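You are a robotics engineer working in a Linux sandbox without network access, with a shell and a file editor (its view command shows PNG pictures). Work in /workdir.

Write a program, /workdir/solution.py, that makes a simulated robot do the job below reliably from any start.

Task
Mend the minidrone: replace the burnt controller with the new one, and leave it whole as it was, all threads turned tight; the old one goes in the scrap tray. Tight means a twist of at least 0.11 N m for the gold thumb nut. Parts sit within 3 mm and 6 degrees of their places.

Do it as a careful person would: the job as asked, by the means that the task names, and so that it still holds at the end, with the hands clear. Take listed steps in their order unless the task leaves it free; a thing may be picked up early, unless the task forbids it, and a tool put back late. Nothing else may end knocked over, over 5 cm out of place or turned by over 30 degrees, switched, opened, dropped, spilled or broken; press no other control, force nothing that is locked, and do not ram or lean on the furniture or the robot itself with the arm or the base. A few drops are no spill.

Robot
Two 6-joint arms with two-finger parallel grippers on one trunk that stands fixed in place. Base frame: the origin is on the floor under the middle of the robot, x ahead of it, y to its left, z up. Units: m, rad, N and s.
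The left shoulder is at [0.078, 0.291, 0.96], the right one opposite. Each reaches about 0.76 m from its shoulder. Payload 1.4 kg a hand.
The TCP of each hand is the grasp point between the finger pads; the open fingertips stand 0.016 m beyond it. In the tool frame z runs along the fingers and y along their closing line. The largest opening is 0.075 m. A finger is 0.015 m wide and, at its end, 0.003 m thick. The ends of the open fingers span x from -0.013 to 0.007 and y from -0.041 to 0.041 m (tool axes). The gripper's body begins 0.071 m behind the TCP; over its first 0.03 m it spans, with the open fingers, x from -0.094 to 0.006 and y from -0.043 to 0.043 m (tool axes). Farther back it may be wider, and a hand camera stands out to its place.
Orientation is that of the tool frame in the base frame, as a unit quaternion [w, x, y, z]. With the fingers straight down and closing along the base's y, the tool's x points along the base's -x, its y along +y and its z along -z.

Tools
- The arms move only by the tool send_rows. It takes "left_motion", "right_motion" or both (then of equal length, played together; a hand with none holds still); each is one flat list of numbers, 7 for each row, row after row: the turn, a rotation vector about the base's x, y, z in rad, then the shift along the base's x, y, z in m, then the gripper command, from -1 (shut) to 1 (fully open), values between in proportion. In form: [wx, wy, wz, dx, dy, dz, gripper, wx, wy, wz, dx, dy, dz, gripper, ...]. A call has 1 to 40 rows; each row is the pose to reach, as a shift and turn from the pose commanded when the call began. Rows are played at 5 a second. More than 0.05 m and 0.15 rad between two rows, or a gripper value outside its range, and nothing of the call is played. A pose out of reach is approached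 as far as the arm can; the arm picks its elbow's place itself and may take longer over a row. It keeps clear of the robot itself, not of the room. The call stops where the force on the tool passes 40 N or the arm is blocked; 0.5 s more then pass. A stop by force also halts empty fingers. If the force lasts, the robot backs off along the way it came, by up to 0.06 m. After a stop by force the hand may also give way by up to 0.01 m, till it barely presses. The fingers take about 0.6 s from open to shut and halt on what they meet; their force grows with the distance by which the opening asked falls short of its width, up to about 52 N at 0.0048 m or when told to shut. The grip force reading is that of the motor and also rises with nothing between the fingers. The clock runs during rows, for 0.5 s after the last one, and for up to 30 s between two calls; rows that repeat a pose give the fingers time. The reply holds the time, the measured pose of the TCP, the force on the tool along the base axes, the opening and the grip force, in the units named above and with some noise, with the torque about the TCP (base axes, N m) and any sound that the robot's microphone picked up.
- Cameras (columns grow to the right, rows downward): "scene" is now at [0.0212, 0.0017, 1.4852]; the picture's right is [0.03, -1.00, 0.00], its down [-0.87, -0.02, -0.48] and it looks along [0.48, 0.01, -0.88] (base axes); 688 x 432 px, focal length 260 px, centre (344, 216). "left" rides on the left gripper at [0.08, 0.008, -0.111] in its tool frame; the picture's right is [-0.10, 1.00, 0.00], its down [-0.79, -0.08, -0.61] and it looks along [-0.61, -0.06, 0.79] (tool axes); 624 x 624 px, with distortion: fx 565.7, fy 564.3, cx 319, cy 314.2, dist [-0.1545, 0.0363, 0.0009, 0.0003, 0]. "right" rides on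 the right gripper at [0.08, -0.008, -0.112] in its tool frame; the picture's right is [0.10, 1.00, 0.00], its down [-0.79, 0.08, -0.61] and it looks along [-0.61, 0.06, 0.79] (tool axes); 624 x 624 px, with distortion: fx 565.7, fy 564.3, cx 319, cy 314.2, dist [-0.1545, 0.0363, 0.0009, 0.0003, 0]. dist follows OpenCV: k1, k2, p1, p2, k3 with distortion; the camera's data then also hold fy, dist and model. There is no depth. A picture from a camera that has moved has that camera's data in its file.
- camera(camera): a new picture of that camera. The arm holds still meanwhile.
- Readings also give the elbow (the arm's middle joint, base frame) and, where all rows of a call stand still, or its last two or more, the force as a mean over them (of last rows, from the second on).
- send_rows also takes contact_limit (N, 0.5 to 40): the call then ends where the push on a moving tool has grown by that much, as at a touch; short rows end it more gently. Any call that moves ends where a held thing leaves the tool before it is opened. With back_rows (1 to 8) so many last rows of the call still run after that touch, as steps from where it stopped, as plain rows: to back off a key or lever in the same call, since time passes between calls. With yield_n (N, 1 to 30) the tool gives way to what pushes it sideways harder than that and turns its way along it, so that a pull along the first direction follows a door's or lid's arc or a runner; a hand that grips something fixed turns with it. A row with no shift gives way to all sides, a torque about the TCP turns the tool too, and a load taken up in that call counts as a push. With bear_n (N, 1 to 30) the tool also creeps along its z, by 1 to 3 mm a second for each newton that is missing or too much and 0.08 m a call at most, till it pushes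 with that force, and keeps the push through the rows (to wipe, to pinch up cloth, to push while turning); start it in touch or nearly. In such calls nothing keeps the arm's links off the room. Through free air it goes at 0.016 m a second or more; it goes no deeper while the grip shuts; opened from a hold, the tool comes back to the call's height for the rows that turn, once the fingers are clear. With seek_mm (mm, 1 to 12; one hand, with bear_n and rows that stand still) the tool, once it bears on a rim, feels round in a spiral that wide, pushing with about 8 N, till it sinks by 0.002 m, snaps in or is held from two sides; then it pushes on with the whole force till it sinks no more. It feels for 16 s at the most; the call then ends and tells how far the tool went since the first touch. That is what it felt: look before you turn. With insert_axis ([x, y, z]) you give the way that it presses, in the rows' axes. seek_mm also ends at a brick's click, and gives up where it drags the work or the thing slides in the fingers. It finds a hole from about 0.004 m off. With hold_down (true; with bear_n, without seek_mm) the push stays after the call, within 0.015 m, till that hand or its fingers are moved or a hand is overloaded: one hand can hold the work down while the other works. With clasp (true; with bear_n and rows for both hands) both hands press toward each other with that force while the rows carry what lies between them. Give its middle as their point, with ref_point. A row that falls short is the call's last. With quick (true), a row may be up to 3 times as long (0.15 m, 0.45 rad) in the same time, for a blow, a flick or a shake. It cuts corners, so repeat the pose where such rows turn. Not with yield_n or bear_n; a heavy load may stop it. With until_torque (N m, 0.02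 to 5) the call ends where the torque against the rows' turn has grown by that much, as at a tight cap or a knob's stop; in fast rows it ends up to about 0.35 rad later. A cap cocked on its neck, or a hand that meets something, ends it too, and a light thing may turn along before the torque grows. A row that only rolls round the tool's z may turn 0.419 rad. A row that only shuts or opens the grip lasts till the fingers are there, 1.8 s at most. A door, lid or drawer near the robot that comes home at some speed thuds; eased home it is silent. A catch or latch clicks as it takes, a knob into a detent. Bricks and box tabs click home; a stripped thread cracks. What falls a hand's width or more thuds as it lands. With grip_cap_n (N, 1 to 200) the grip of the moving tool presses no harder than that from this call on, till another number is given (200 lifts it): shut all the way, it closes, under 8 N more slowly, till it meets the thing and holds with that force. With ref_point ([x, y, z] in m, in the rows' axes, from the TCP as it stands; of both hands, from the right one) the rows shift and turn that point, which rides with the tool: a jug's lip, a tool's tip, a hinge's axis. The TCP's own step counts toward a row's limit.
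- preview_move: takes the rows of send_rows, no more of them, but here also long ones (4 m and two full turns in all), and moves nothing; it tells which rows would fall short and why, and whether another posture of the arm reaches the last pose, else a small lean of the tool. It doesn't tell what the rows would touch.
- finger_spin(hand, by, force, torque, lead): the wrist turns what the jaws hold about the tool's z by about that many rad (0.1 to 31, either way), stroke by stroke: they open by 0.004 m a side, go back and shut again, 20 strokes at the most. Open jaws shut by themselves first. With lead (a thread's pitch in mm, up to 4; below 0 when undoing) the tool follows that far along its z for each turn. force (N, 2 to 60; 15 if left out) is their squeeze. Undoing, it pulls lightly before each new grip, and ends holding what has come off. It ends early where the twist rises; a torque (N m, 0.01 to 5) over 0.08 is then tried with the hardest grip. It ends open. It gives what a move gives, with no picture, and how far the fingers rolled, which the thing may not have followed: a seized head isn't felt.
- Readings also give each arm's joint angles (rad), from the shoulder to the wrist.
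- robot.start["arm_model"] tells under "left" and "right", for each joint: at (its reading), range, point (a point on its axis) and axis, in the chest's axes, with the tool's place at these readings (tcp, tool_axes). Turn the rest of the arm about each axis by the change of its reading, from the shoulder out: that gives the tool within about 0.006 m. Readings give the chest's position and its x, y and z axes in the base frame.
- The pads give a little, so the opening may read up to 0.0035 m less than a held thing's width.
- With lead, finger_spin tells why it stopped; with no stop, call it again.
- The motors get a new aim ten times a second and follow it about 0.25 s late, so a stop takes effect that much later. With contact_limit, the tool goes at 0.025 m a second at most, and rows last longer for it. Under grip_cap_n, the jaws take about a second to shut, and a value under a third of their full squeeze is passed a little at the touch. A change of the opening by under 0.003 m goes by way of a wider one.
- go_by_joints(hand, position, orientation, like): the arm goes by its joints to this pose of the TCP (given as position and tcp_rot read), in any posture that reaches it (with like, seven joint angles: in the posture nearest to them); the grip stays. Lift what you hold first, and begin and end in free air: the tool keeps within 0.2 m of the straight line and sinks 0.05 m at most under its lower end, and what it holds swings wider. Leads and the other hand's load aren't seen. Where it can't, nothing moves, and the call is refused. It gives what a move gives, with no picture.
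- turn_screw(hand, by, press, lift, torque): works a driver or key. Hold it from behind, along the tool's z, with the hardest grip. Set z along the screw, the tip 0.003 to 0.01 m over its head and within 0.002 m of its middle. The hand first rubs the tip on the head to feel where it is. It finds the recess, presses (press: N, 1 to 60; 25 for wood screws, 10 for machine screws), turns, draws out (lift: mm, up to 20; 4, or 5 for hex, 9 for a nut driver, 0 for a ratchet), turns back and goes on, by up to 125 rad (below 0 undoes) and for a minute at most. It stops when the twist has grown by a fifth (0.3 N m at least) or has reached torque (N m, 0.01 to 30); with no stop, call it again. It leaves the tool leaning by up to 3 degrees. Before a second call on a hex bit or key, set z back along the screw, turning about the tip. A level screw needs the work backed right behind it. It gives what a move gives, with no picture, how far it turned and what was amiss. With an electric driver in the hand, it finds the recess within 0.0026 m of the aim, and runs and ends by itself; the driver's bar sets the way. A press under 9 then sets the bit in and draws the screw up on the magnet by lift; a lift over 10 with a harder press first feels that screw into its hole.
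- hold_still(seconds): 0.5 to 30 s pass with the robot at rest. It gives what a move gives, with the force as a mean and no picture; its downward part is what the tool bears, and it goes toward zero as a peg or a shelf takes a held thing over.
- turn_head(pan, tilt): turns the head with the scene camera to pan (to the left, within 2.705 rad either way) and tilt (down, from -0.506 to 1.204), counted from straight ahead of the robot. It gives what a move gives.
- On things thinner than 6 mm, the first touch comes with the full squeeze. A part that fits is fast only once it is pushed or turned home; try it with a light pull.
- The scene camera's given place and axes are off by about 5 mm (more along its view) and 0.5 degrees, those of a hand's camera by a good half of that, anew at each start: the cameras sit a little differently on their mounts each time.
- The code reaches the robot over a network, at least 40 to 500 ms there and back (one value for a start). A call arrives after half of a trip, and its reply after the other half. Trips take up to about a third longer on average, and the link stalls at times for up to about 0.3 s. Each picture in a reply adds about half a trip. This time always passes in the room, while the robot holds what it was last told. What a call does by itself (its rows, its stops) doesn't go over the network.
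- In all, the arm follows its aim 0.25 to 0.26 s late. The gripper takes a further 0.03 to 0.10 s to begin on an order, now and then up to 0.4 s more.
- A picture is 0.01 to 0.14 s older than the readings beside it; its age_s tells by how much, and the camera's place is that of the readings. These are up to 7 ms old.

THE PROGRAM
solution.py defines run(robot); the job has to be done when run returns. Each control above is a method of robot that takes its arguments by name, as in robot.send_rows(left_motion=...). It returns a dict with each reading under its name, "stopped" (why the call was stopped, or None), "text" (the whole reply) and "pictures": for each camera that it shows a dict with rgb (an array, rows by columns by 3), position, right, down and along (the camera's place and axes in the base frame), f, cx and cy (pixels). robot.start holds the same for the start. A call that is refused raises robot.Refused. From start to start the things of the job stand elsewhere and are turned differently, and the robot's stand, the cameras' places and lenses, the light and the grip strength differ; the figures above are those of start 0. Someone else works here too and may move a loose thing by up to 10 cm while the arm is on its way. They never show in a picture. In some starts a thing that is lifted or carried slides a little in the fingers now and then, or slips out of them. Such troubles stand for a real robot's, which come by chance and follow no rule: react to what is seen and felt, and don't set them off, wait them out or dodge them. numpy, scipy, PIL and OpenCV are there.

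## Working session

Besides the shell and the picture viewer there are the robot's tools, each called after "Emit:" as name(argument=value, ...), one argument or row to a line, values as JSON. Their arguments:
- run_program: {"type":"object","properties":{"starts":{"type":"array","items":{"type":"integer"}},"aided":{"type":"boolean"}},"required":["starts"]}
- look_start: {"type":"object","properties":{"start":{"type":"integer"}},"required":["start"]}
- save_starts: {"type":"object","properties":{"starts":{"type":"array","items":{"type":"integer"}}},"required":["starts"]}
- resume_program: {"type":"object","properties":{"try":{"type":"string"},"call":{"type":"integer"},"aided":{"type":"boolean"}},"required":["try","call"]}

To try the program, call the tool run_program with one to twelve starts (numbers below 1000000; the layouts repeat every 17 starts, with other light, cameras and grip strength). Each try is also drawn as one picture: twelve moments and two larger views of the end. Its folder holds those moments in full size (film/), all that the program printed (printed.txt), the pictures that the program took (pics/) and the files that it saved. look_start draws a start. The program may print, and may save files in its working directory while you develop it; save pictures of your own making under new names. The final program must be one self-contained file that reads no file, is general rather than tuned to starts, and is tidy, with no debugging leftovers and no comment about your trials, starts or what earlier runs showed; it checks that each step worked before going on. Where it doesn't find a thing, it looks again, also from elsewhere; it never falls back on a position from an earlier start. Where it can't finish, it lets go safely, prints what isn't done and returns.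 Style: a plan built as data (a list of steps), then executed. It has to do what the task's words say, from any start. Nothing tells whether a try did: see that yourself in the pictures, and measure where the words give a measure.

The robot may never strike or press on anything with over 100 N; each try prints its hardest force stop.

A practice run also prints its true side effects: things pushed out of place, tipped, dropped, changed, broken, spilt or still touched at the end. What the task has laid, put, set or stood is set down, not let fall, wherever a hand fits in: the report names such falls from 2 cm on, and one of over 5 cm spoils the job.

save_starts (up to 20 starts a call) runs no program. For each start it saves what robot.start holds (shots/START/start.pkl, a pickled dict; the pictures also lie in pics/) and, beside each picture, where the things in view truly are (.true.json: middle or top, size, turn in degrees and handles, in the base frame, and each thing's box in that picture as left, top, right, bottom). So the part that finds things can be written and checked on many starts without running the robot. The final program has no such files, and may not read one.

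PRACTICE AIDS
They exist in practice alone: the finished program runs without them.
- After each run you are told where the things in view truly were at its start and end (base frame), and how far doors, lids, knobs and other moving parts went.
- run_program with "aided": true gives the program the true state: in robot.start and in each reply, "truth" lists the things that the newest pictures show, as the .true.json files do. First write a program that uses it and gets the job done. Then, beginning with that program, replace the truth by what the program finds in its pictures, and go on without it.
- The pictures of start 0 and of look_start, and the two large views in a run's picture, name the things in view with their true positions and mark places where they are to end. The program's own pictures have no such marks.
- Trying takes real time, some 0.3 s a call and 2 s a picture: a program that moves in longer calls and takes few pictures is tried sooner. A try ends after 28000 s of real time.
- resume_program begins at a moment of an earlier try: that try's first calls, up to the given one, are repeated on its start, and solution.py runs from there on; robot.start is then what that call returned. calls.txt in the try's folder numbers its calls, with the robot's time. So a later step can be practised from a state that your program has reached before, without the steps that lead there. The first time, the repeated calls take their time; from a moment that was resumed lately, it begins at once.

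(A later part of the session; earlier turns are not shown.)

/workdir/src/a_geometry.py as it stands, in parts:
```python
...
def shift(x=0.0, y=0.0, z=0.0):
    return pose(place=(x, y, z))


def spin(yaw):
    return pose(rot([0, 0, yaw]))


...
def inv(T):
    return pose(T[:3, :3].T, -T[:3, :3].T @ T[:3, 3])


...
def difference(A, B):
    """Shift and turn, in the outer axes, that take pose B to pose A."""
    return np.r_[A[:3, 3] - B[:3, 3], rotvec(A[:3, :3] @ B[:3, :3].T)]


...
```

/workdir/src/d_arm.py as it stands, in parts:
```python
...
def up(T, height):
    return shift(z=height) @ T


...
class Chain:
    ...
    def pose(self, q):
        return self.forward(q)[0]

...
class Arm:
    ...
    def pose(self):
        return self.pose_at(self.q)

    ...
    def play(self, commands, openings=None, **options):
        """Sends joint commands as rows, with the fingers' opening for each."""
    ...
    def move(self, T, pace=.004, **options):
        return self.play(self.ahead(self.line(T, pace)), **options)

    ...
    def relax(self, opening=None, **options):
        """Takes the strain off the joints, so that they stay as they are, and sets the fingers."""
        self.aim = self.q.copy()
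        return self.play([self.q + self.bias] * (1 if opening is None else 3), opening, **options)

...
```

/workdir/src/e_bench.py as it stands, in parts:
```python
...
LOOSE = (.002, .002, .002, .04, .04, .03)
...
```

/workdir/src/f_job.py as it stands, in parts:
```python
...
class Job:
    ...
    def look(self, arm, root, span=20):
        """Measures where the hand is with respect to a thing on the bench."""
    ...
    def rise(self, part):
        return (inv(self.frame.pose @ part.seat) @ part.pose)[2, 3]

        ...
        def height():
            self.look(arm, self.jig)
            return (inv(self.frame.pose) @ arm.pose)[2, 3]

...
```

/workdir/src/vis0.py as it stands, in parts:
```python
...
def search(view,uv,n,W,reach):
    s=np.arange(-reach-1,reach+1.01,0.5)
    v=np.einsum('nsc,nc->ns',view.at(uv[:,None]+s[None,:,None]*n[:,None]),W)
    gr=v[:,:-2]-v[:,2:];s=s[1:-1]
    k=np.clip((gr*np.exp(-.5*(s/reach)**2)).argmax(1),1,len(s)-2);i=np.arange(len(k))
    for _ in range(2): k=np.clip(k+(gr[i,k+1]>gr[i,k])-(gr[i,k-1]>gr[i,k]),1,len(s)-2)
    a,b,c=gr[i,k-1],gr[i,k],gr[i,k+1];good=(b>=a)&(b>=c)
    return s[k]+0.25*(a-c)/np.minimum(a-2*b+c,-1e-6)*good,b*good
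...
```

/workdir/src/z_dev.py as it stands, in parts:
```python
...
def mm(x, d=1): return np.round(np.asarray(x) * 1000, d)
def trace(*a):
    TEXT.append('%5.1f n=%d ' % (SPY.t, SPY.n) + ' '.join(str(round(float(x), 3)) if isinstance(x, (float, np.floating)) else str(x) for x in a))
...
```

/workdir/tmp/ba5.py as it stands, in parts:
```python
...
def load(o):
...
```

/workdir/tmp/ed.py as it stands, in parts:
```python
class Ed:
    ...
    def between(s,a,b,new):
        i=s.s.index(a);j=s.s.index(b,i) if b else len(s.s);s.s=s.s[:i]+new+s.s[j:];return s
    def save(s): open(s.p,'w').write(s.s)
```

```bash
cd /workdir && cat src/a_geometry.py src/b_vision.py
```

```text
from collections import namedtuple
from itertools import product

import cv2
import numpy as np
from scipy.ndimage import maximum_filter1d
from scipy.spatial import ConvexHull
from scipy.spatial.transform import Rotation


# ------------------------------------------------------------------ geometry

def rot(vector):
    return cv2.Rodrigues(np.asarray(vector, float))[0]


def rotvec(matrix):
    return Rotation.from_matrix(matrix).as_rotvec()


def pose(turn=np.eye(3), place=(0, 0, 0)):
    T = np.eye(4)
    T[:3, :3], T[:3, 3] = turn, place
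    return T


def shift(x=0.0, y=0.0, z=0.0):
    return pose(place=(x, y, z))


def spin(yaw):
    return pose(rot([0, 0, yaw]))


def twist(x):
    """The pose given by three shifts and a rotation vector."""
    return pose(rot(x[3:]), x[:3])


def inv(T):
    return pose(T[:3, :3].T, -T[:3, :3].T @ T[:3, 3])


def apply(T, points):
    return np.asarray(points) @ T[:3, :3].T + T[:3, 3]


def difference(A, B):
    """Shift and turn, in the outer axes, that take pose B to pose A."""
    return np.r_[A[:3, 3] - B[:3, 3], rotvec(A[:3, :3] @ B[:3, :3].T)]


def moved(T, step):
    return pose(rot(step[3:]) @ T[:3, :3], T[:3, 3] + step[:3])


def wrap(angle):
    return (angle + np.pi) % (2 * np.pi) - np.pi


def yaw_of(T):
    return np.arctan2(T[1, 0] - T[0, 1], T[0, 0] + T[1, 1])


def lean_of(T):
    return np.arccos(np.clip(T[2, 2], -1, 1))


def level(T, z):
    """The pose stood upright at height z."""
    return shift(T[0, 3], T[1, 3], z) @ spin(yaw_of(T))


def circle(radius, centre=(0, 0), corners=24):
    angles = np.arange(corners) * 2 * np.pi / corners
    return np.c_[np.cos(angles), np.sin(angles)] * radius + centre


def box(half_x, half_y, rounding=0.0, centre=(0, 0)):
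    points = []
    for quarter, (sx, sy) in enumerate([(1, 1), (-1, 1), (-1, -1), (1, -1)]):
        for part in np.linspace(0, 1, 4) if rounding else [0]:
            angle = (quarter + part) * np.pi / 2
            points.append([sx * (half_x - rounding) + rounding * np.cos(angle),
                           sy * (half_y - rounding) + rounding * np.sin(angle)])
    return np.array(points) + centre


# -------------------------------------------------------------------- vision

# Weights of red, green and blue that are higher inside a surface than around it.
PINK, WOOD, GOLD = (.5, -1, .5), (.6, .4, -.5), (.5, .5, -1)
GREEN, PURPLE, RED = (-.5, 1, -.5), (.2, -1, .8), (1, -.5, -.5)
LIGHT, DARK, BRASS, BORE = (.4, .4, .2), (-.4, -.4, -.2), (1, .4, -1.2), (-.2, -.9, 0)
ANY = (0, 0, 0)                                              # any change of colour counts


class View:
    """A picture with its lens."""

    def __init__(self, picture):
        self.rgb = np.asarray(picture['rgb'], np.float32)
        self.smooth = cv2.GaussianBlur(self.rgb, (0, 0), 0.7)
        self.size = np.array(self.rgb.shape[1::-1])
        self.focal = np.array([picture['f'], picture.get('fy', picture['f'])])
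        self.centre = np.array([picture['cx'], picture['cy']])
        self.dist = np.array(picture.get('dist', np.zeros(5)), float)
        axes = np.array([picture['right'], picture['down'], picture['along']]).T
        self.given = pose(rot(rotvec(axes)), picture['position'])

    def pixels(self, points):
        depth = np.maximum(points[..., 2], 1e-3)
        x, y = points[..., 0] / depth, points[..., 1] / depth
        r = np.minimum(x * x + y * y, 1.2)
        k1, k2, p1, p2, k3 = self.dist
        gain = 1 + r * (k1 + r * (k2 + r * k3))
        return np.stack([x * gain + 2 * p1 * x * y + p2 * (r + 2 * x * x),
                         y * gain + p1 * (r + 2 * y * y) + 2 * p2 * x * y], -1) * self.focal + self.centre

    def rays(self, pixels):
        matrix = np.array([[self.focal[0], 0, self.centre[0]], [0, self.focal[1], self.centre[1]], [0, 0, 1]])
        flat = cv2.undistortPoints(np.array(pixels, float).reshape(-1, 1, 2), matrix, self.dist)[:, 0]
        return np.c_[flat, np.ones(len(flat))]

    def shows(self, points):
        uv = self.pixels(points)
        return (points[:, 2] > 0.02) & (uv > 4).all(1) & (uv < self.size - 5).all(1)

    def colours(self, uv):
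        uv = uv.astype(np.float32)
        return cv2.remap(self.smooth, uv[..., 0], uv[..., 1], cv2.INTER_CUBIC, borderMode=cv2.BORDER_REPLICATE)

    def top_view(self, eye, screens, places, height):
        """The colours at a grid of places on a level plane, and which of them the camera sees."""
        points = apply(inv(eye), np.c_[places.reshape(-1, 2), np.full(places.size // 2, height)])
        seen = self.shows(points)
        for planes in screens:
            seen[seen] = ~hidden(points[seen], planes)
        return self.colours(self.pixels(points).reshape(places.shape)).clip(0, 255), seen.reshape(places.shape[:2])

    def normals(self, C, points, tangents):
        """Where edge points appear, and the outward direction of their edge there."""
        uv = self.pixels(apply(C, points))
        along = self.pixels(apply(C, points + tangents * 1e-4)) - uv
        along /= np.linalg.norm(along, axis=1)[:, None] + 1e-12
        return uv, np.c_[-along[:, 1], along[:, 0]]

    def edges(self, uv, normals, tints, reach):
        """Offset and trust of the best edge across each point."""
        steps = np.arange(-reach - 1, reach + 1.01, 0.5)
        line = self.colours(uv[:, None] + steps[None, :, None] * normals[:, None])
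        drop, steps = line[:, :-2] - line[:, 2:], steps[1:-1]
        slope = np.where(tints.any(1)[:, None], np.einsum('nsc,nc->ns', drop, tints), .7 * np.linalg.norm(drop, axis=2))
        rows, last = np.arange(len(uv)), len(steps) - 2
        peak = np.clip((slope * np.exp(-.5 * (steps / reach) ** 2)).argmax(1), 1, last)
        for _ in range(2):
            here = slope[rows, peak]
            peak = np.clip(peak + (slope[rows, peak + 1] > here) - (slope[rows, peak - 1] > here), 1, last)
        before, here, after = (slope[rows, peak + i] for i in (-1, 0, 1))
        found = (here >= before) & (here >= after)
        offset = steps[peak] + found * .25 * (before - after) / np.minimum(before - 2 * here + after, -1e-6)
        light = np.minimum((line.mean((1, 2)) + 30) / 160, 1)
        return offset, np.clip((here * found / light - 2) / 8, 0, 1)


class Prism:
    """A convex upright piece of a model. With a tint, its outline is looked for; if solid, it hides others."""

    def __init__(self, outline, bottom, top, tint=None, solid=True, spacing=0.003):
        self.corners, self.bottom, self.top = np.array(outline, float), bottom, top
        self.tint, self.solid, self.spacing = tint, solid and top > bottom, spacing
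        sides = np.roll(self.corners, -1, 0) - self.corners
        lengths = np.linalg.norm(sides, axis=1)
        self.along = sides / lengths[:, None]
        self.outward = np.c_[self.along[:, 1], -self.along[:, 0]]
        self.offsets = (self.outward * self.corners).sum(1)
        counts = np.maximum(1, np.round(lengths / spacing).astype(int))
        self.side = np.repeat(np.arange(len(sides)), counts)
        parts = np.concatenate([(np.arange(n) + .5) / n for n in counts])
        self.points = self.corners[self.side] + sides[self.side] * parts[:, None]
        self.planes = np.r_[np.c_[self.outward, 0 * lengths, -self.offsets], [[0, 0, 1, -top], [0, 0, -1, bottom]]]

    def outline(self, eye):
        """Points and tangents of the silhouette seen from above."""
        facing = self.outward @ eye[:2] > self.offsets
        heights = np.where(facing[self.side], self.bottom, self.top)
        points, tangents = [np.c_[self.points, heights]], [np.c_[self.along[self.side], 0 * heights]]
        heights = np.arange(self.bottom + self.spacing / 2, self.top - self.spacing / 2, self.spacing / 1.5)
        for i in np.nonzero(facing != np.roll(facing, 1))[0]:
            points.append(np.c_[np.tile(self.corners[i], (len(heights), 1)), heights])
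            tangents.append(np.tile([0, 0, -1. if facing[i] else 1.], (len(heights), 1)))
        return np.concatenate(points), np.concatenate(tangents)


def hidden(points, planes):
    """Which points lie in or behind a convex body, all in the camera's frame."""
    slope = points @ planes[:, :3].T
    with np.errstate(divide='ignore', invalid='ignore'):
        cut = -planes[:, 3] / slope
    enters, leaves = np.where(slope < 0, cut, 0).max(1), np.where(slope > 0, cut, 1).min(1)
    return (enters < leaves) & (enters < 0.995)


def visible_edges(view, models, poses, screens):
    """For each model at its pose, the points, tangents and tints of the edges that nothing hides."""
    solids = [(piece, piece.planes @ inv(C)) for model, C in zip(models, poses) for piece in model if piece.solid]
    solids += [(None, planes) for planes in screens]
    lines = [(i, piece, *piece.outline(inv(C)[:3, 3]))
             for i, (model, C) in enumerate(zip(models, poses)) for piece in model if piece.tint]
    line = np.concatenate([np.full(len(points), n) for n, (_, _, points, _) in enumerate(lines)])
    points, tangents = (np.concatenate([entry[k] for entry in lines]) for k in (2, 3))
    seen = np.concatenate([apply(poses[i], points) for i, _, points, _ in lines])
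    keep = np.nonzero(view.shows(seen))[0]
    for solid, planes in solids:
        own = np.array([piece is solid for _, piece, _, _ in lines])[line[keep]]
        keep = keep[own | ~hidden(seen[keep], planes)]
    owner = np.array([entry[0] for entry in lines])[line]
    tints = np.array([entry[1].tint for entry in lines], float)[line]
    return [(points[part], tangents[part], tints[part]) for part in (keep[owner[keep] == i] for i in range(len(models)))]


def refine(views, places, edges, spread, reaches):
    """Finds the numbers x that pull outlines onto the edges in the pictures.

    For each outline there is a view, and places(x) and edges(poses) give its pose in the camera's frame and
    its visible edges. Spread is how large each number may be. Gives x, and for each outline how many of its
    points lie on an edge and how many are in view."""
    spread = np.array(spread, float)
    free = np.nonzero(spread)[0]
    x, prior = np.zeros(len(spread)), np.diag(spread[free] ** -2)
    for reach in reaches:
        poses, matches = places(x), []
        for view, C, (points, tangents, tints) in zip(views, poses, edges(poses)):
            uv, normals = view.normals(C, points, tangents)
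            offset, trust = view.edges(uv, normals, tints, reach) if len(points) else (np.zeros(0), np.zeros(0))
            matches.append((view, points, uv + offset[:, None] * normals, normals, trust))
        for _ in range(3):
            tried = np.array([places(x)] + [places(x + 1e-5 * nudge) for nudge in np.eye(len(x))[free]])
            normal, pull, counts = prior.copy(), prior @ x[free], []
            for i, (view, points, aims, normals, trust) in enumerate(matches):
                seen = points @ tried[:, i, :3, :3].transpose(0, 2, 1) + tried[:, i, None, :3, 3]
                misses = ((view.pixels(seen) - aims) * normals).sum(-1)
                miss, slopes = misses[0], (misses[1:] - misses[0]) / 1e-5
                weight = trust / (1 + (3 * miss / reach) ** 2) ** 2
                normal += (slopes * weight) @ slopes.T
                pull += slopes @ (weight * miss)
                counts.append((np.minimum(1.6 * trust, 1)[np.abs(miss) < 1].sum(), len(miss)))
            x[free] -= np.linalg.solve(normal, pull)
    return x, np.array(counts)


def slide(view, poses, edges, span, turns=(0,), scales=(1,)):
    """Shifts, turns and scales outlines together over the picture. Gives the best move in the camera's frame."""
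    points = np.concatenate([apply(C, edge[0]) for C, edge in zip(poses, edges)])
    tangents = np.concatenate([edge[1] @ C[:3, :3].T for C, edge in zip(poses, edges)])
    tints = np.concatenate([edge[2] for edge in edges])
    if not len(points):
        return np.eye(4)
    uv, normals = view.normals(np.eye(4), points, tangents)
    small = cv2.GaussianBlur(cv2.resize(view.rgb, None, fx=.25, fy=.25, interpolation=cv2.INTER_AREA), (0, 0), 0.8)
    half = int(span) // 4
    rim = half + 40
    slopes = np.pad(np.dstack([np.gradient(small, axis=1), np.gradient(small, axis=0)]), ((rim, rim), (rim, rim), (0, 0)))
    middle, best = uv.mean(0), (-np.inf,)

    def strength(u, v, normal, tint):
        window = slopes[v - half:v + half + 1, u - half:u + half + 1]
        if tint.any():
            return np.clip(window @ -np.outer(normal, tint).ravel(), -3, 8)
        return np.minimum(.5 * np.linalg.norm(window[..., :3] * normal[0] + window[..., 3:] * normal[1], axis=2), 5)

    for turn in turns:
        for scale in scales:
            cells = np.round(((uv - middle) @ rot([0, 0, turn])[:2, :2].T * scale + middle - 1.5) / 4).astype(int) + rim
            score = sum(map(strength, *cells.T, normals.astype(np.float32), tints.astype(np.float32)))
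            row, column = np.unravel_index(score.argmax(), score.shape)
            best = max(best, (score.max(), turn, scale, 4. * (column - half), 4. * (row - half)))
    _, turn, scale, *offset = best
    old, new = (ray / np.linalg.norm(ray) for ray in view.rays([middle, middle + offset]))
    depth = np.linalg.norm(points.mean(0))
    return pose(rot(np.cross(old, new)) @ rot(old * turn)) @ pose(place=old * depth * (1 / scale - 1))


def grid(centre, radius, cell):
    steps = np.arange(-int(radius / cell), int(radius / cell) + 1) * cell
    return np.stack(np.meshgrid(centre[0] + steps, centre[1] + steps, indexing='ij'), -1)


def patches(view, eye, screens, kind, centre, radius):
    """The places on the bench where something has the colour and size of this kind, the likeliest first."""
    def contrast(colours):
        hue, saturation, value = cv2.split(cv2.cvtColor(colours, cv2.COLOR_RGB2HSV))
        like = seen * np.exp(-(wrap(np.radians(hue - kind.hue)) / .45) ** 4) * np.minimum(3 * saturation * value / (value + 20), 1)
        away = np.linalg.norm(grid((0, 0), 11.5, 1), axis=-1)
        inside, around = (cv2.filter2D(like, -1, mask) / np.maximum(cv2.filter2D(1. * seen, -1, mask), .7 * mask.sum())
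                          for mask in (np.clip(6 - away, 0, 1), 1. * (np.abs(away - 9) < 2)))
        return (inside - around) * (np.linalg.norm(places - centre[:2], axis=-1) < radius)

    places, found = grid(centre, radius + 2 * kind.patch, kind.patch / 5), []
    colours, seen = view.top_view(eye, screens, places, BENCH + kind.height)
    if not seen.any():
        return found
    saturation = cv2.cvtColor(colours, cv2.COLOR_RGB2HSV)[..., 1]
    grey = np.median(colours[seen & (saturation <= np.median(saturation[seen]))], 0) + 1
    score = np.maximum(contrast(colours), contrast(colours / grey * grey.mean()))
    while score.max() > .12 and len(found) < 4:
        best = np.unravel_index(score.argmax(), score.shape)
        near = np.linalg.norm(places - places[best], axis=-1) < 2 * kind.patch
        found.append(shift(*places[near & (score > .85 * score[best])].mean(0), BENCH))
        score[near] = 0
    return found
```

```bash
cd /workdir && cp -r src old/src_032 && cat tmp/ed.py && cat build.sh && python3 - <<'E'
import sys; sys.path.insert(0,'tmp')
from ed import Ed
e=Ed('f_job')
e.between("        def height():\n            self.look(arm, self.jig)","        finally:\n            self.frame.local",
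'''        def height():
            self.look(arm, self.jig)
            return (inv(self.frame.pose) @ arm.pose)[2, 3]

        gain = 0
        try:
            arm.play(turn, quick=True)
            arm.relax()
            before, start, known = height(), arm.pose, (arm.offsets, arm.anchors)
            self.frame.play = LOOSE
            for aim in np.arange(.003, .016, .002):
                arm.move(up(start, aim))
                lift = arm.pose[2, 3] - start[2, 3]
                if lift > .0025:
                    gain = height() - before
                    arm.offsets, arm.anchors = known
                    trace('pulled', mm(self.rise(nut)), 'lift', mm(lift), 'gain', mm(gain))
                    if lift > .0045 or not .0005 < gain < .002:
                        break
            for step in range(0 if gain > .002 else 7):
                arm.move(shift(*spin(2 * step)[:2, 0] * .001 * min(step, 3), -.002 - .001 * step) @ start)
                trace('put back', mm(difference(arm.pose, start)[:3]))
                if arm.pose[2, 3] < start[2, 3] + .001:
                    break
''')
e.save()
E
grep -n "def comes_off" -A42 src/f_job.py
```

```text
class Ed:
    def __init__(s,n): s.p='/workdir/src/%s.py'%n;s.s=open(s.p).read()
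    def rep(s,a,b):
        assert a in s.s,'missing: '+a
        s.s=s.s.replace(a,b);return s
    def between(s,a,b,new):
        i=s.s.index(a);j=s.s.index(b,i) if b else len(s.s);s.s=s.s[:i]+new+s.s[j:];return s
    def save(s): open(s.p,'w').write(s.s)
#!/bin/bash
cd /workdir; cat src/a_geometry.py src/b_vision.py src/c_models.py src/d_arm.py src/e_bench.py src/f_job.py src/z_dev.py ${1:+src/$1.py} > solution.py; python3 -m py_compile solution.py
447:    def comes_off(self, arm, nut, turn):
448-        """Turns a gripped nut and lifts it a little. Tells whether that takes it off its stud. If not, the drone
449-        has come along and is put back."""
450-        def height():
451-            self.look(arm, self.jig)
452-            return (inv(self.frame.pose) @ arm.pose)[2, 3]
453-
454-        gain = 0
455-        try:
456-            arm.play(turn, quick=True)
457-            arm.relax()
458-            before, start, known = height(), arm.pose, (arm.offsets, arm.anchors)
459-            self.frame.play = LOOSE
460-            for aim in np.arange(.003, .016, .002):
461-                arm.move(up(start, aim))
462-                lift = arm.pose[2, 3] - start[2, 3]
463-                if lift > .0025:
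464-                    gain = height() - before
465-                    arm.offsets, arm.anchors = known
466-                    trace('pulled', mm(self.rise(nut)), 'lift', mm(lift), 'gain', mm(gain))
467-                    if lift > .0045 or not .0005 < gain < .002:
468-                        break
469-            for step in range(0 if gain > .002 else 7):
470-                arm.move(shift(*spin(2 * step)[:2, 0] * .001 * min(step, 3), -.002 - .001 * step) @ start)
471-                trace('put back', mm(difference(arm.pose, start)[:3]))
472-                if arm.pose[2, 3] < start[2, 3] + .001:
473-                    break
474-        finally:
475-            self.frame.local, self.frame.play = self.frame.seat, SEATED
476-            if not free:
477-                nut.base, nut.local, nut.play = self.frame, up(nut.seat, THREAD_RISE), THREADED
478-        return free
479-
480-    def catch_thread(self, nut):
481-        """Sets a nut on its stud and gives it a short turn, until it holds against a light pull."""
482-        arm, tilt, _, start = nut.stroke
483-        self.fetch(nut, lambda: [self.frame.pose @ nut.seat @ spin(start - yaw) for yaw in self.yaws(nut)], [arm], [tilt])
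484-        nut.local, end = nut.local @ spin(heading_of(inv(nut.local)) - start), start - .8
485-        for ahead in SEARCH:
486-            excess = self.offer(nut, ahead) - NUT.rise
487-            P, G = self.axis(nut), spin(-start) @ inv(nut.local)
488-            if not self.comes_off(arm, nut, self.sweep(arm, up(P, -.005), G, start, end)):
489-                return self.turn_back(arm, nut, grasp(NUT, 0, tilt), end, start)
```

```bash
cd /workdir && python3 - <<'E'
import pickle,numpy as np,re,glob
for run in sorted(glob.glob('runs/03[12]_*')):
    try: tr=open(run+'/trace.txt').read().split('\n'); st,L=pickle.load(open(run+'/log.pkl','rb'))
    except Exception as e: continue
    C={e['n']:e for e in L if e['kind']=='call'}
    for i,l in enumerate(tr):
        if ' tight ' in l and 'TROUBLE' not in l:
            n=int(re.search(r'n=(\d+)',l).group(1))
            tw=[x.split()[-1] for x in tr[max(0,i-7):i] if 'twist' in x]
            ys=[]
            for k in range(n-6,n+3):
                if k in C and C[k]['o'].get('truth'):
                    T=[t for t in C[k]['o']['truth'] if 'nut' in t['name'] and t['centre'][2]>.83]
                    ys.append('/'.join('%d'%t['yaw'] for t in T))
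            print(run[5:],n,tw,ys)
E
```

```text
031_start20 401 ['0.02', '0.12', '0.11', '0.05', '0.18', '0.22'] ['-143', '-150', '-153', '-160', '-166', '-167', '-167', '-167', '-167']
031_start20 502 ['0.11', '0.11', '0.13', '0.16', '0.22'] ['79/-166', '72/-166', '66/-166', '60/-166', '54/-166', '53/-166', '53/-166', '53/-166', '53/-166']
031_start26 412 ['0.06', '0.08', '0.15', '0.17', '0.19', '0.27'] ['-33', '-45', '-51', '-56', '-62', '-62', '-62', '-62', '-62']
031_start26 523 ['0.05', '0.16', '0.19', '0.19', '0.23'] ['44/-62', '30/-62', '23/-62', '17/-62', '10/-62', '10/-62', '10/-62', '10/-62', '10/-62']
031_start27 441 ['0.05', '0.03', '0.07', '0.12', '0.23'] ['-39', '-39', '-39', '-39', '-49', '-50', '-50', '-50', '-50']
031_start27 520 ['0.02', '0.07', '0.18', '0.18', '0.2'] ['-26/-49', '-32/-49', '-44/-50', '-51/-50', '-57/-50', '-57/-50', '-57/-50', '-57/-50', '-57/-50']
031_start28 372 ['0.05', '0.07', '0.04', '0.09', '0.19', '0.21'] ['-1', '-16', '-30', '-44', '-50', '-50', '-50', '-50', '-50']
031_start28 453 ['0.02', '0.04', '0.04', '0.08', '0.25'] ['91/-50', '91/-50', '91/-50', '91/-50', '80/-51', '79/-50', '79/-50', '79/-50', '79/-50']
031_start30 473 ['0.02', '0.05', '0.05', '0.12', '0.17', '0.22'] ['69', '55', '43', '37', '31', '31', '31', '31', '31']
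031_start30 546 ['0.15', '0.17', '0.1', '0.08', '0.1', '0.24'] ['-50/31', '-50/31', '-50/31', '-51/31', '-61/31', '-61/31', '-61/31', '-61/31', '-61/31']
031_start31 430 ['0.01', '0.01', '0.05', '0.06', '0.22'] ['-45', '-45', '-45', '-45', '-57', '-58', '-58', '-58', '-58']
031_start31 508 ['0.09', '0.14', '0.13', '0.19', '0.2'] ['70/-58', '70/-58', '70/-58', '71/-57', '62/-58', '62/-58', '62/-58', '62/-58', '62/-58']
031_start32 382 ['0.0', '0.05', '0.05', '0.07', '0.18', '0.21'] ['-5', '-20', '-33', '-45', '-52', '-52', '-52', '-52', '-52']
031_start32 491 ['0.05', '0.07', '0.08', '0.17', '0.17', '0.26'] ['0/-51', '-14/-51', '-28/-52', '-34/-52', '-41/-52', '-41/-52', '-41/-52', '-41/-52', '-41/-52']
031_start33 515 ['0.1', '0.16', '0.14', '0.02', '0.23'] ['19', '19', '16', '16', '10', '10', '10', '10', '10']
031_start33 612 ['0.02', '0.04', '0.1', '0.16', '0.23'] ['63/10', '63/10', '63/10', '63/10', '62/10', '61/10', '61/10', '61/10', '61/10']
032_start18 511 ['0.13', '0.16', '0.07', '0.08', '0.38'] ['128', '128', '127', '127', '119', '119', '119', '119', '119']
032_start18 600 ['0.07', '0.12', '0.11', '0.15', '0.16', '0.21'] ['119/166', '119/159', '119/152', '119/146', '119/140', '119/140', '119/140', '119/140', '119/140']
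032_start21 557 ['0.1', '0.07', '0.0', '0.19', '0.2', '0.22'] ['-28', '-28', '-39', '-45', '-51', '-51', '-51', '-51', '-51']
032_start21 659 ['0.05', '0.0', '0.15', '0.17', '0.23'] ['62/-50', '55/-50', '43/-51', '37/-51', '31/-51', '31/-50', '31/-50', '31/-50', '31/-50']
032_start34 444 ['0.11', '0.17', '0.11', '0.03', '0.14', '0.22'] ['-13', '-14', '-14', '-17', '-23', '-23', '-23', '-23', '-23']
032_start34 525 ['0.03', '0.06', '0.15', '0.17', '0.17', '0.22'] ['74/-23', '60/-23', '53/-23', '46/-23', '40/-23', '40/-23', '40/-23', '40/-23', '40/-23']
```

```bash
cd /workdir && python3 - <<'E'
import pickle,numpy as np,re,glob
pts=[]
for run in sorted(glob.glob('runs/029_*')+glob.glob('runs/03[12]_*')):
    try: tr=open(run+'/trace.txt').read().split('\n'); st,L=pickle.load(open(run+'/log.pkl','rb'))
    except Exception as e: continue
    C={e['n']:e for e in L if e['kind']=='call'}
    seq=[]
    for i,l in enumerate(tr):
        if '=====' in l: seq=[]; which=l
        if ' twist ' in l: seq.append((int(re.search(r'n=(\d+)',l).group(1)),float(l.split()[-1])))
        if ' tight ' in l and 'TROUBLE' not in l and seq:
            # nut nearest to the working hand
            def yaw(n):
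                o=C[n]['o'];side='left' if 'left_motion' in C[n]['kw'] else 'right';p=np.array(o[side+'_position'])
                T=[t for t in o['truth'] if 'nut' in t['name']]
                return min(T,key=lambda t:np.linalg.norm(np.array(t['centre'])-p))['yaw']
            y=np.degrees(np.unwrap(np.radians([yaw(n) for n,_ in seq])))
            y=y-y[-1]
            print(run[5:],' '.join('%d:%.2f'%(a,t) for a,(_,t) in zip(y,seq))[-150:])
            pts+=[(a,t) for a,(_,t) in zip(y,seq)]
pts=np.array(pts)
for lo,hi in ((60,999),(40,60),(30,40),(20,30),(10,20)):
    s=pts[(pts[:,0]>=lo)&(pts[:,0]<hi),1];print(lo,hi,len(s),np.round(np.percentile(s,[10,50,90,99,100]),2))
E
```

```text
029_start12 5 207:0.03 192:0.00 178:0.00 164:0.01 149:0.00 137:0.07 122:0.08 108:0.05 93:0.07 79:0.06 65:0.03 50:0.07 36:0.08 22:0.11 16:0.16 9:0.16 2:0.19 0:0.21
029_start12 220:0.00 206:0.01 191:0.00 178:0.01 163:0.05 149:0.01 135:0.02 120:0.05 106:0.06 91:0.00 77:0.02 63:0.01 48:0.05 34:0.06 20:0.14 13:0.11 7:0.14 0:0.20
029_start2  210:0.01 196:0.02 181:0.04 167:0.04 152:0.03 138:0.01 124:0.01 109:0.08 94:0.10 88:0.03 75:0.01 61:0.02 47:0.03 33:0.05 19:0.13 12:0.16 6:0.19 0:0.20
029_start2 2:0.05 229:0.06 215:0.07 200:0.03 186:0.06 171:0.06 157:0.06 143:0.07 127:0.08 114:0.03 99:0.07 84:0.05 70:0.04 56:0.01 41:0.03 27:0.04 13:0.10 0:0.22
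029_start4 32:0.02 218:0.01 204:0.00 190:0.00 175:0.01 159:0.02 144:0.01 130:0.00 116:0.01 101:0.04 86:0.09 69:0.02 55:0.02 41:0.03 26:0.02 13:0.12 7:0.12 0:0.21
029_start4 221:0.01 206:0.05 192:0.05 175:0.05 160:0.04 146:0.02 131:0.01 117:0.04 103:0.01 88:0.01 75:0.00 61:0.00 41:0.12 34:0.10 27:0.14 20:0.07 5:0.18 0:0.23
029_start6 .07 185:0.03 172:0.07 158:0.04 144:0.06 130:0.02 115:0.01 101:0.03 87:0.00 72:0.05 58:0.02 44:0.02 31:0.06 18:0.12 11:0.14 7:0.18 6:0.07 4:0.13 0:0.23
029_start6 24:0.02 210:0.02 196:0.01 181:0.01 167:0.01 152:0.07 138:0.00 132:0.07 118:0.05 103:0.04 89:0.03 75:0.00 60:0.00 46:0.02 32:0.01 18:0.05 5:0.14 0:0.21
029_start7 5 148:0.01 134:0.03 120:0.00 106:0.01 91:0.02 77:0.05 63:0.00 48:0.02 35:0.04 22:0.11 16:0.15 10:0.14 6:0.20 3:0.19 3:0.17 2:0.16 1:0.15 1:0.06 0:0.38
029_start7 228:0.07 213:0.05 199:0.02 184:0.06 170:0.04 156:0.04 141:0.03 127:0.05 112:0.03 97:0.00 83:0.04 69:0.07 54:0.05 40:0.06 26:0.07 12:0.18 5:0.19 0:0.23
029_start8 227:0.10 212:0.03 197:0.02 183:0.03 170:0.06 156:0.05 141:0.07 127:0.04 113:0.05 98:0.05 84:0.07 70:0.02 55:0.00 41:0.02 27:0.05 13:0.15 7:0.16 0:0.22
029_start8  208:0.05 194:0.01 179:0.05 165:0.07 152:0.09 138:0.05 125:0.06 110:0.03 96:0.00 82:0.02 67:0.03 54:0.03 43:0.04 29:0.14 23:0.03 10:0.15 5:0.19 0:0.30
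031_start20  208:0.03 194:0.03 180:0.04 165:0.05 151:0.02 136:0.01 122:0.04 107:0.00 93:0.03 79:0.01 64:0.00 51:0.07 37:0.02 23:0.12 16:0.11 13:0.05 6:0.18 0:0.22
031_start20  208:0.04 194:0.03 181:0.08 166:0.02 151:0.01 137:0.03 124:0.03 110:0.04 95:0.03 81:0.05 66:0.04 51:0.02 37:0.04 25:0.11 18:0.11 12:0.13 6:0.16 0:0.22
031_start26  208:0.04 194:0.04 180:0.03 165:0.06 151:0.02 142:0.02 127:0.01 113:0.03 99:0.03 85:0.01 71:0.02 57:0.02 42:0.06 29:0.08 17:0.15 11:0.17 5:0.19 0:0.27
031_start26 221:0.08 207:0.09 193:0.10 179:0.02 164:0.01 149:0.02 135:0.03 121:0.03 106:0.04 92:0.05 77:0.05 63:0.04 49:0.01 34:0.05 20:0.16 13:0.19 7:0.19 0:0.23
031_start27 8:0.02 223:0.04 209:0.05 195:0.07 183:0.10 168:0.05 153:0.07 139:0.05 125:0.05 111:0.08 96:0.03 81:0.01 67:0.01 53:0.05 38:0.03 24:0.07 10:0.12 0:0.23
031_start27 196:0.05 183:0.01 169:0.02 157:0.02 146:0.01 132:0.02 117:0.07 103:0.02 89:0.06 75:0.00 60:0.00 46:0.01 32:0.02 25:0.07 13:0.18 6:0.18 0:0.20
031_start28 35:0.07 220:0.05 206:0.06 191:0.06 177:0.04 163:0.05 149:0.05 135:0.06 121:0.07 106:0.04 92:0.02 77:0.03 63:0.05 49:0.07 34:0.04 20:0.09 6:0.19 0:0.21
031_start28 170:0.05 155:0.07 141:0.03 126:0.03 112:0.03 97:0.03 83:0.04 69:0.05 54:0.02 39:0.04 26:0.04 12:0.08 0:0.25
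031_start30 210:0.03 196:0.05 182:0.02 169:0.04 158:0.05 145:0.07 131:0.03 117:0.04 103:0.03 93:0.02 78:0.00 65:0.00 51:0.02 38:0.05 24:0.05 12:0.12 6:0.17 0:0.22
031_start30 121:0.03 106:0.03 92:0.01 77:0.04 63:0.05 49:0.04 34:0.06 21:0.13 14:0.15 11:0.17 11:0.10 11:0.08 10:0.10 0:0.24
031_start31 225:0.02 210:0.01 195:0.08 181:0.03 166:0.06 152:0.03 138:0.01 123:0.05 109:0.00 95:0.00 81:0.01 66:0.02 52:0.01 38:0.01 24:0.05 12:0.06 0:0.22
031_start31 149:0.09 135:0.14 127:0.05 114:0.08 100:0.10 85:0.06 71:0.12 64:0.04 50:0.06 36:0.09 22:0.14 15:0.13 9:0.19 0:0.20
031_start32 28:0.00 214:0.03 199:0.02 185:0.02 171:0.01 161:0.07 147:0.04 133:0.08 118:0.09 104:0.04 90:0.04 75:0.03 61:0.00 47:0.05 32:0.05 19:0.07 7:0.18 0:0.21
031_start32 222:0.04 209:0.04 194:0.01 180:0.07 166:0.02 151:0.01 137:0.01 120:0.05 106:0.10 99:0.01 84:0.08 70:0.07 56:0.05 41:0.07 27:0.08 13:0.17 7:0.17 0:0.26
031_start33 04 204:0.06 189:0.06 174:0.00 160:0.06 146:0.02 131:0.02 117:0.01 107:0.08 92:0.09 78:0.08 64:0.10 50:0.08 35:0.02 22:0.10 9:0.16 6:0.14 6:0.02 0:0.23
031_start33 22:0.02 208:0.00 194:0.01 179:0.03 165:0.00 156:0.04 142:0.05 127:0.04 114:0.05 100:0.06 85:0.01 71:0.01 56:0.02 42:0.02 28:0.04 14:0.10 1:0.16 0:0.23
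032_start18 :0.07 168:0.05 159:0.01 145:0.01 131:0.03 116:0.06 102:0.02 88:0.06 74:0.05 59:0.04 45:0.00 33:0.04 21:0.09 10:0.19 8:0.13 8:0.16 8:0.07 8:0.08 0:0.38
032_start18  204:0.05 190:0.03 176:0.02 161:0.03 147:0.04 133:0.02 123:0.02 110:0.05 96:0.09 81:0.06 67:0.01 53:0.06 40:0.07 26:0.12 19:0.11 12:0.15 6:0.16 0:0.21
032_start21 181:0.09 166:0.00 151:0.03 137:0.01 122:0.06 109:0.05 94:0.06 80:0.03 65:0.05 50:0.01 36:0.03 24:0.10 23:0.07 23:0.00 12:0.19 6:0.20 0:0.22
032_start21 208:0.05 193:0.03 179:0.06 165:0.05 158:0.04 145:0.06 131:0.02 116:0.01 102:0.01 87:0.03 73:0.01 59:0.00 44:0.06 31:0.05 24:0.00 12:0.15 6:0.17 0:0.23
032_start34 71:0.06 56:0.01 42:0.01 28:0.05 15:0.11 10:0.17 9:0.11 9:0.03 6:0.14 0:0.22
032_start34 162:0.04 147:0.06 134:0.05 120:0.04 105:0.05 91:0.07 76:0.03 62:0.08 47:0.03 34:0.06 20:0.15 13:0.17 6:0.17 0:0.22
60 999 561 [0.01 0.04 0.07 0.11 0.14]
40 60 47 [0.01 0.03 0.07 0.1  0.12]
30 40 24 [0.02 0.04 0.07 0.1  0.1 ]
20 30 34 [0.03 0.08 0.14 0.16 0.16]
10 20 43 [0.08 0.13 0.18 0.19 0.19]
```

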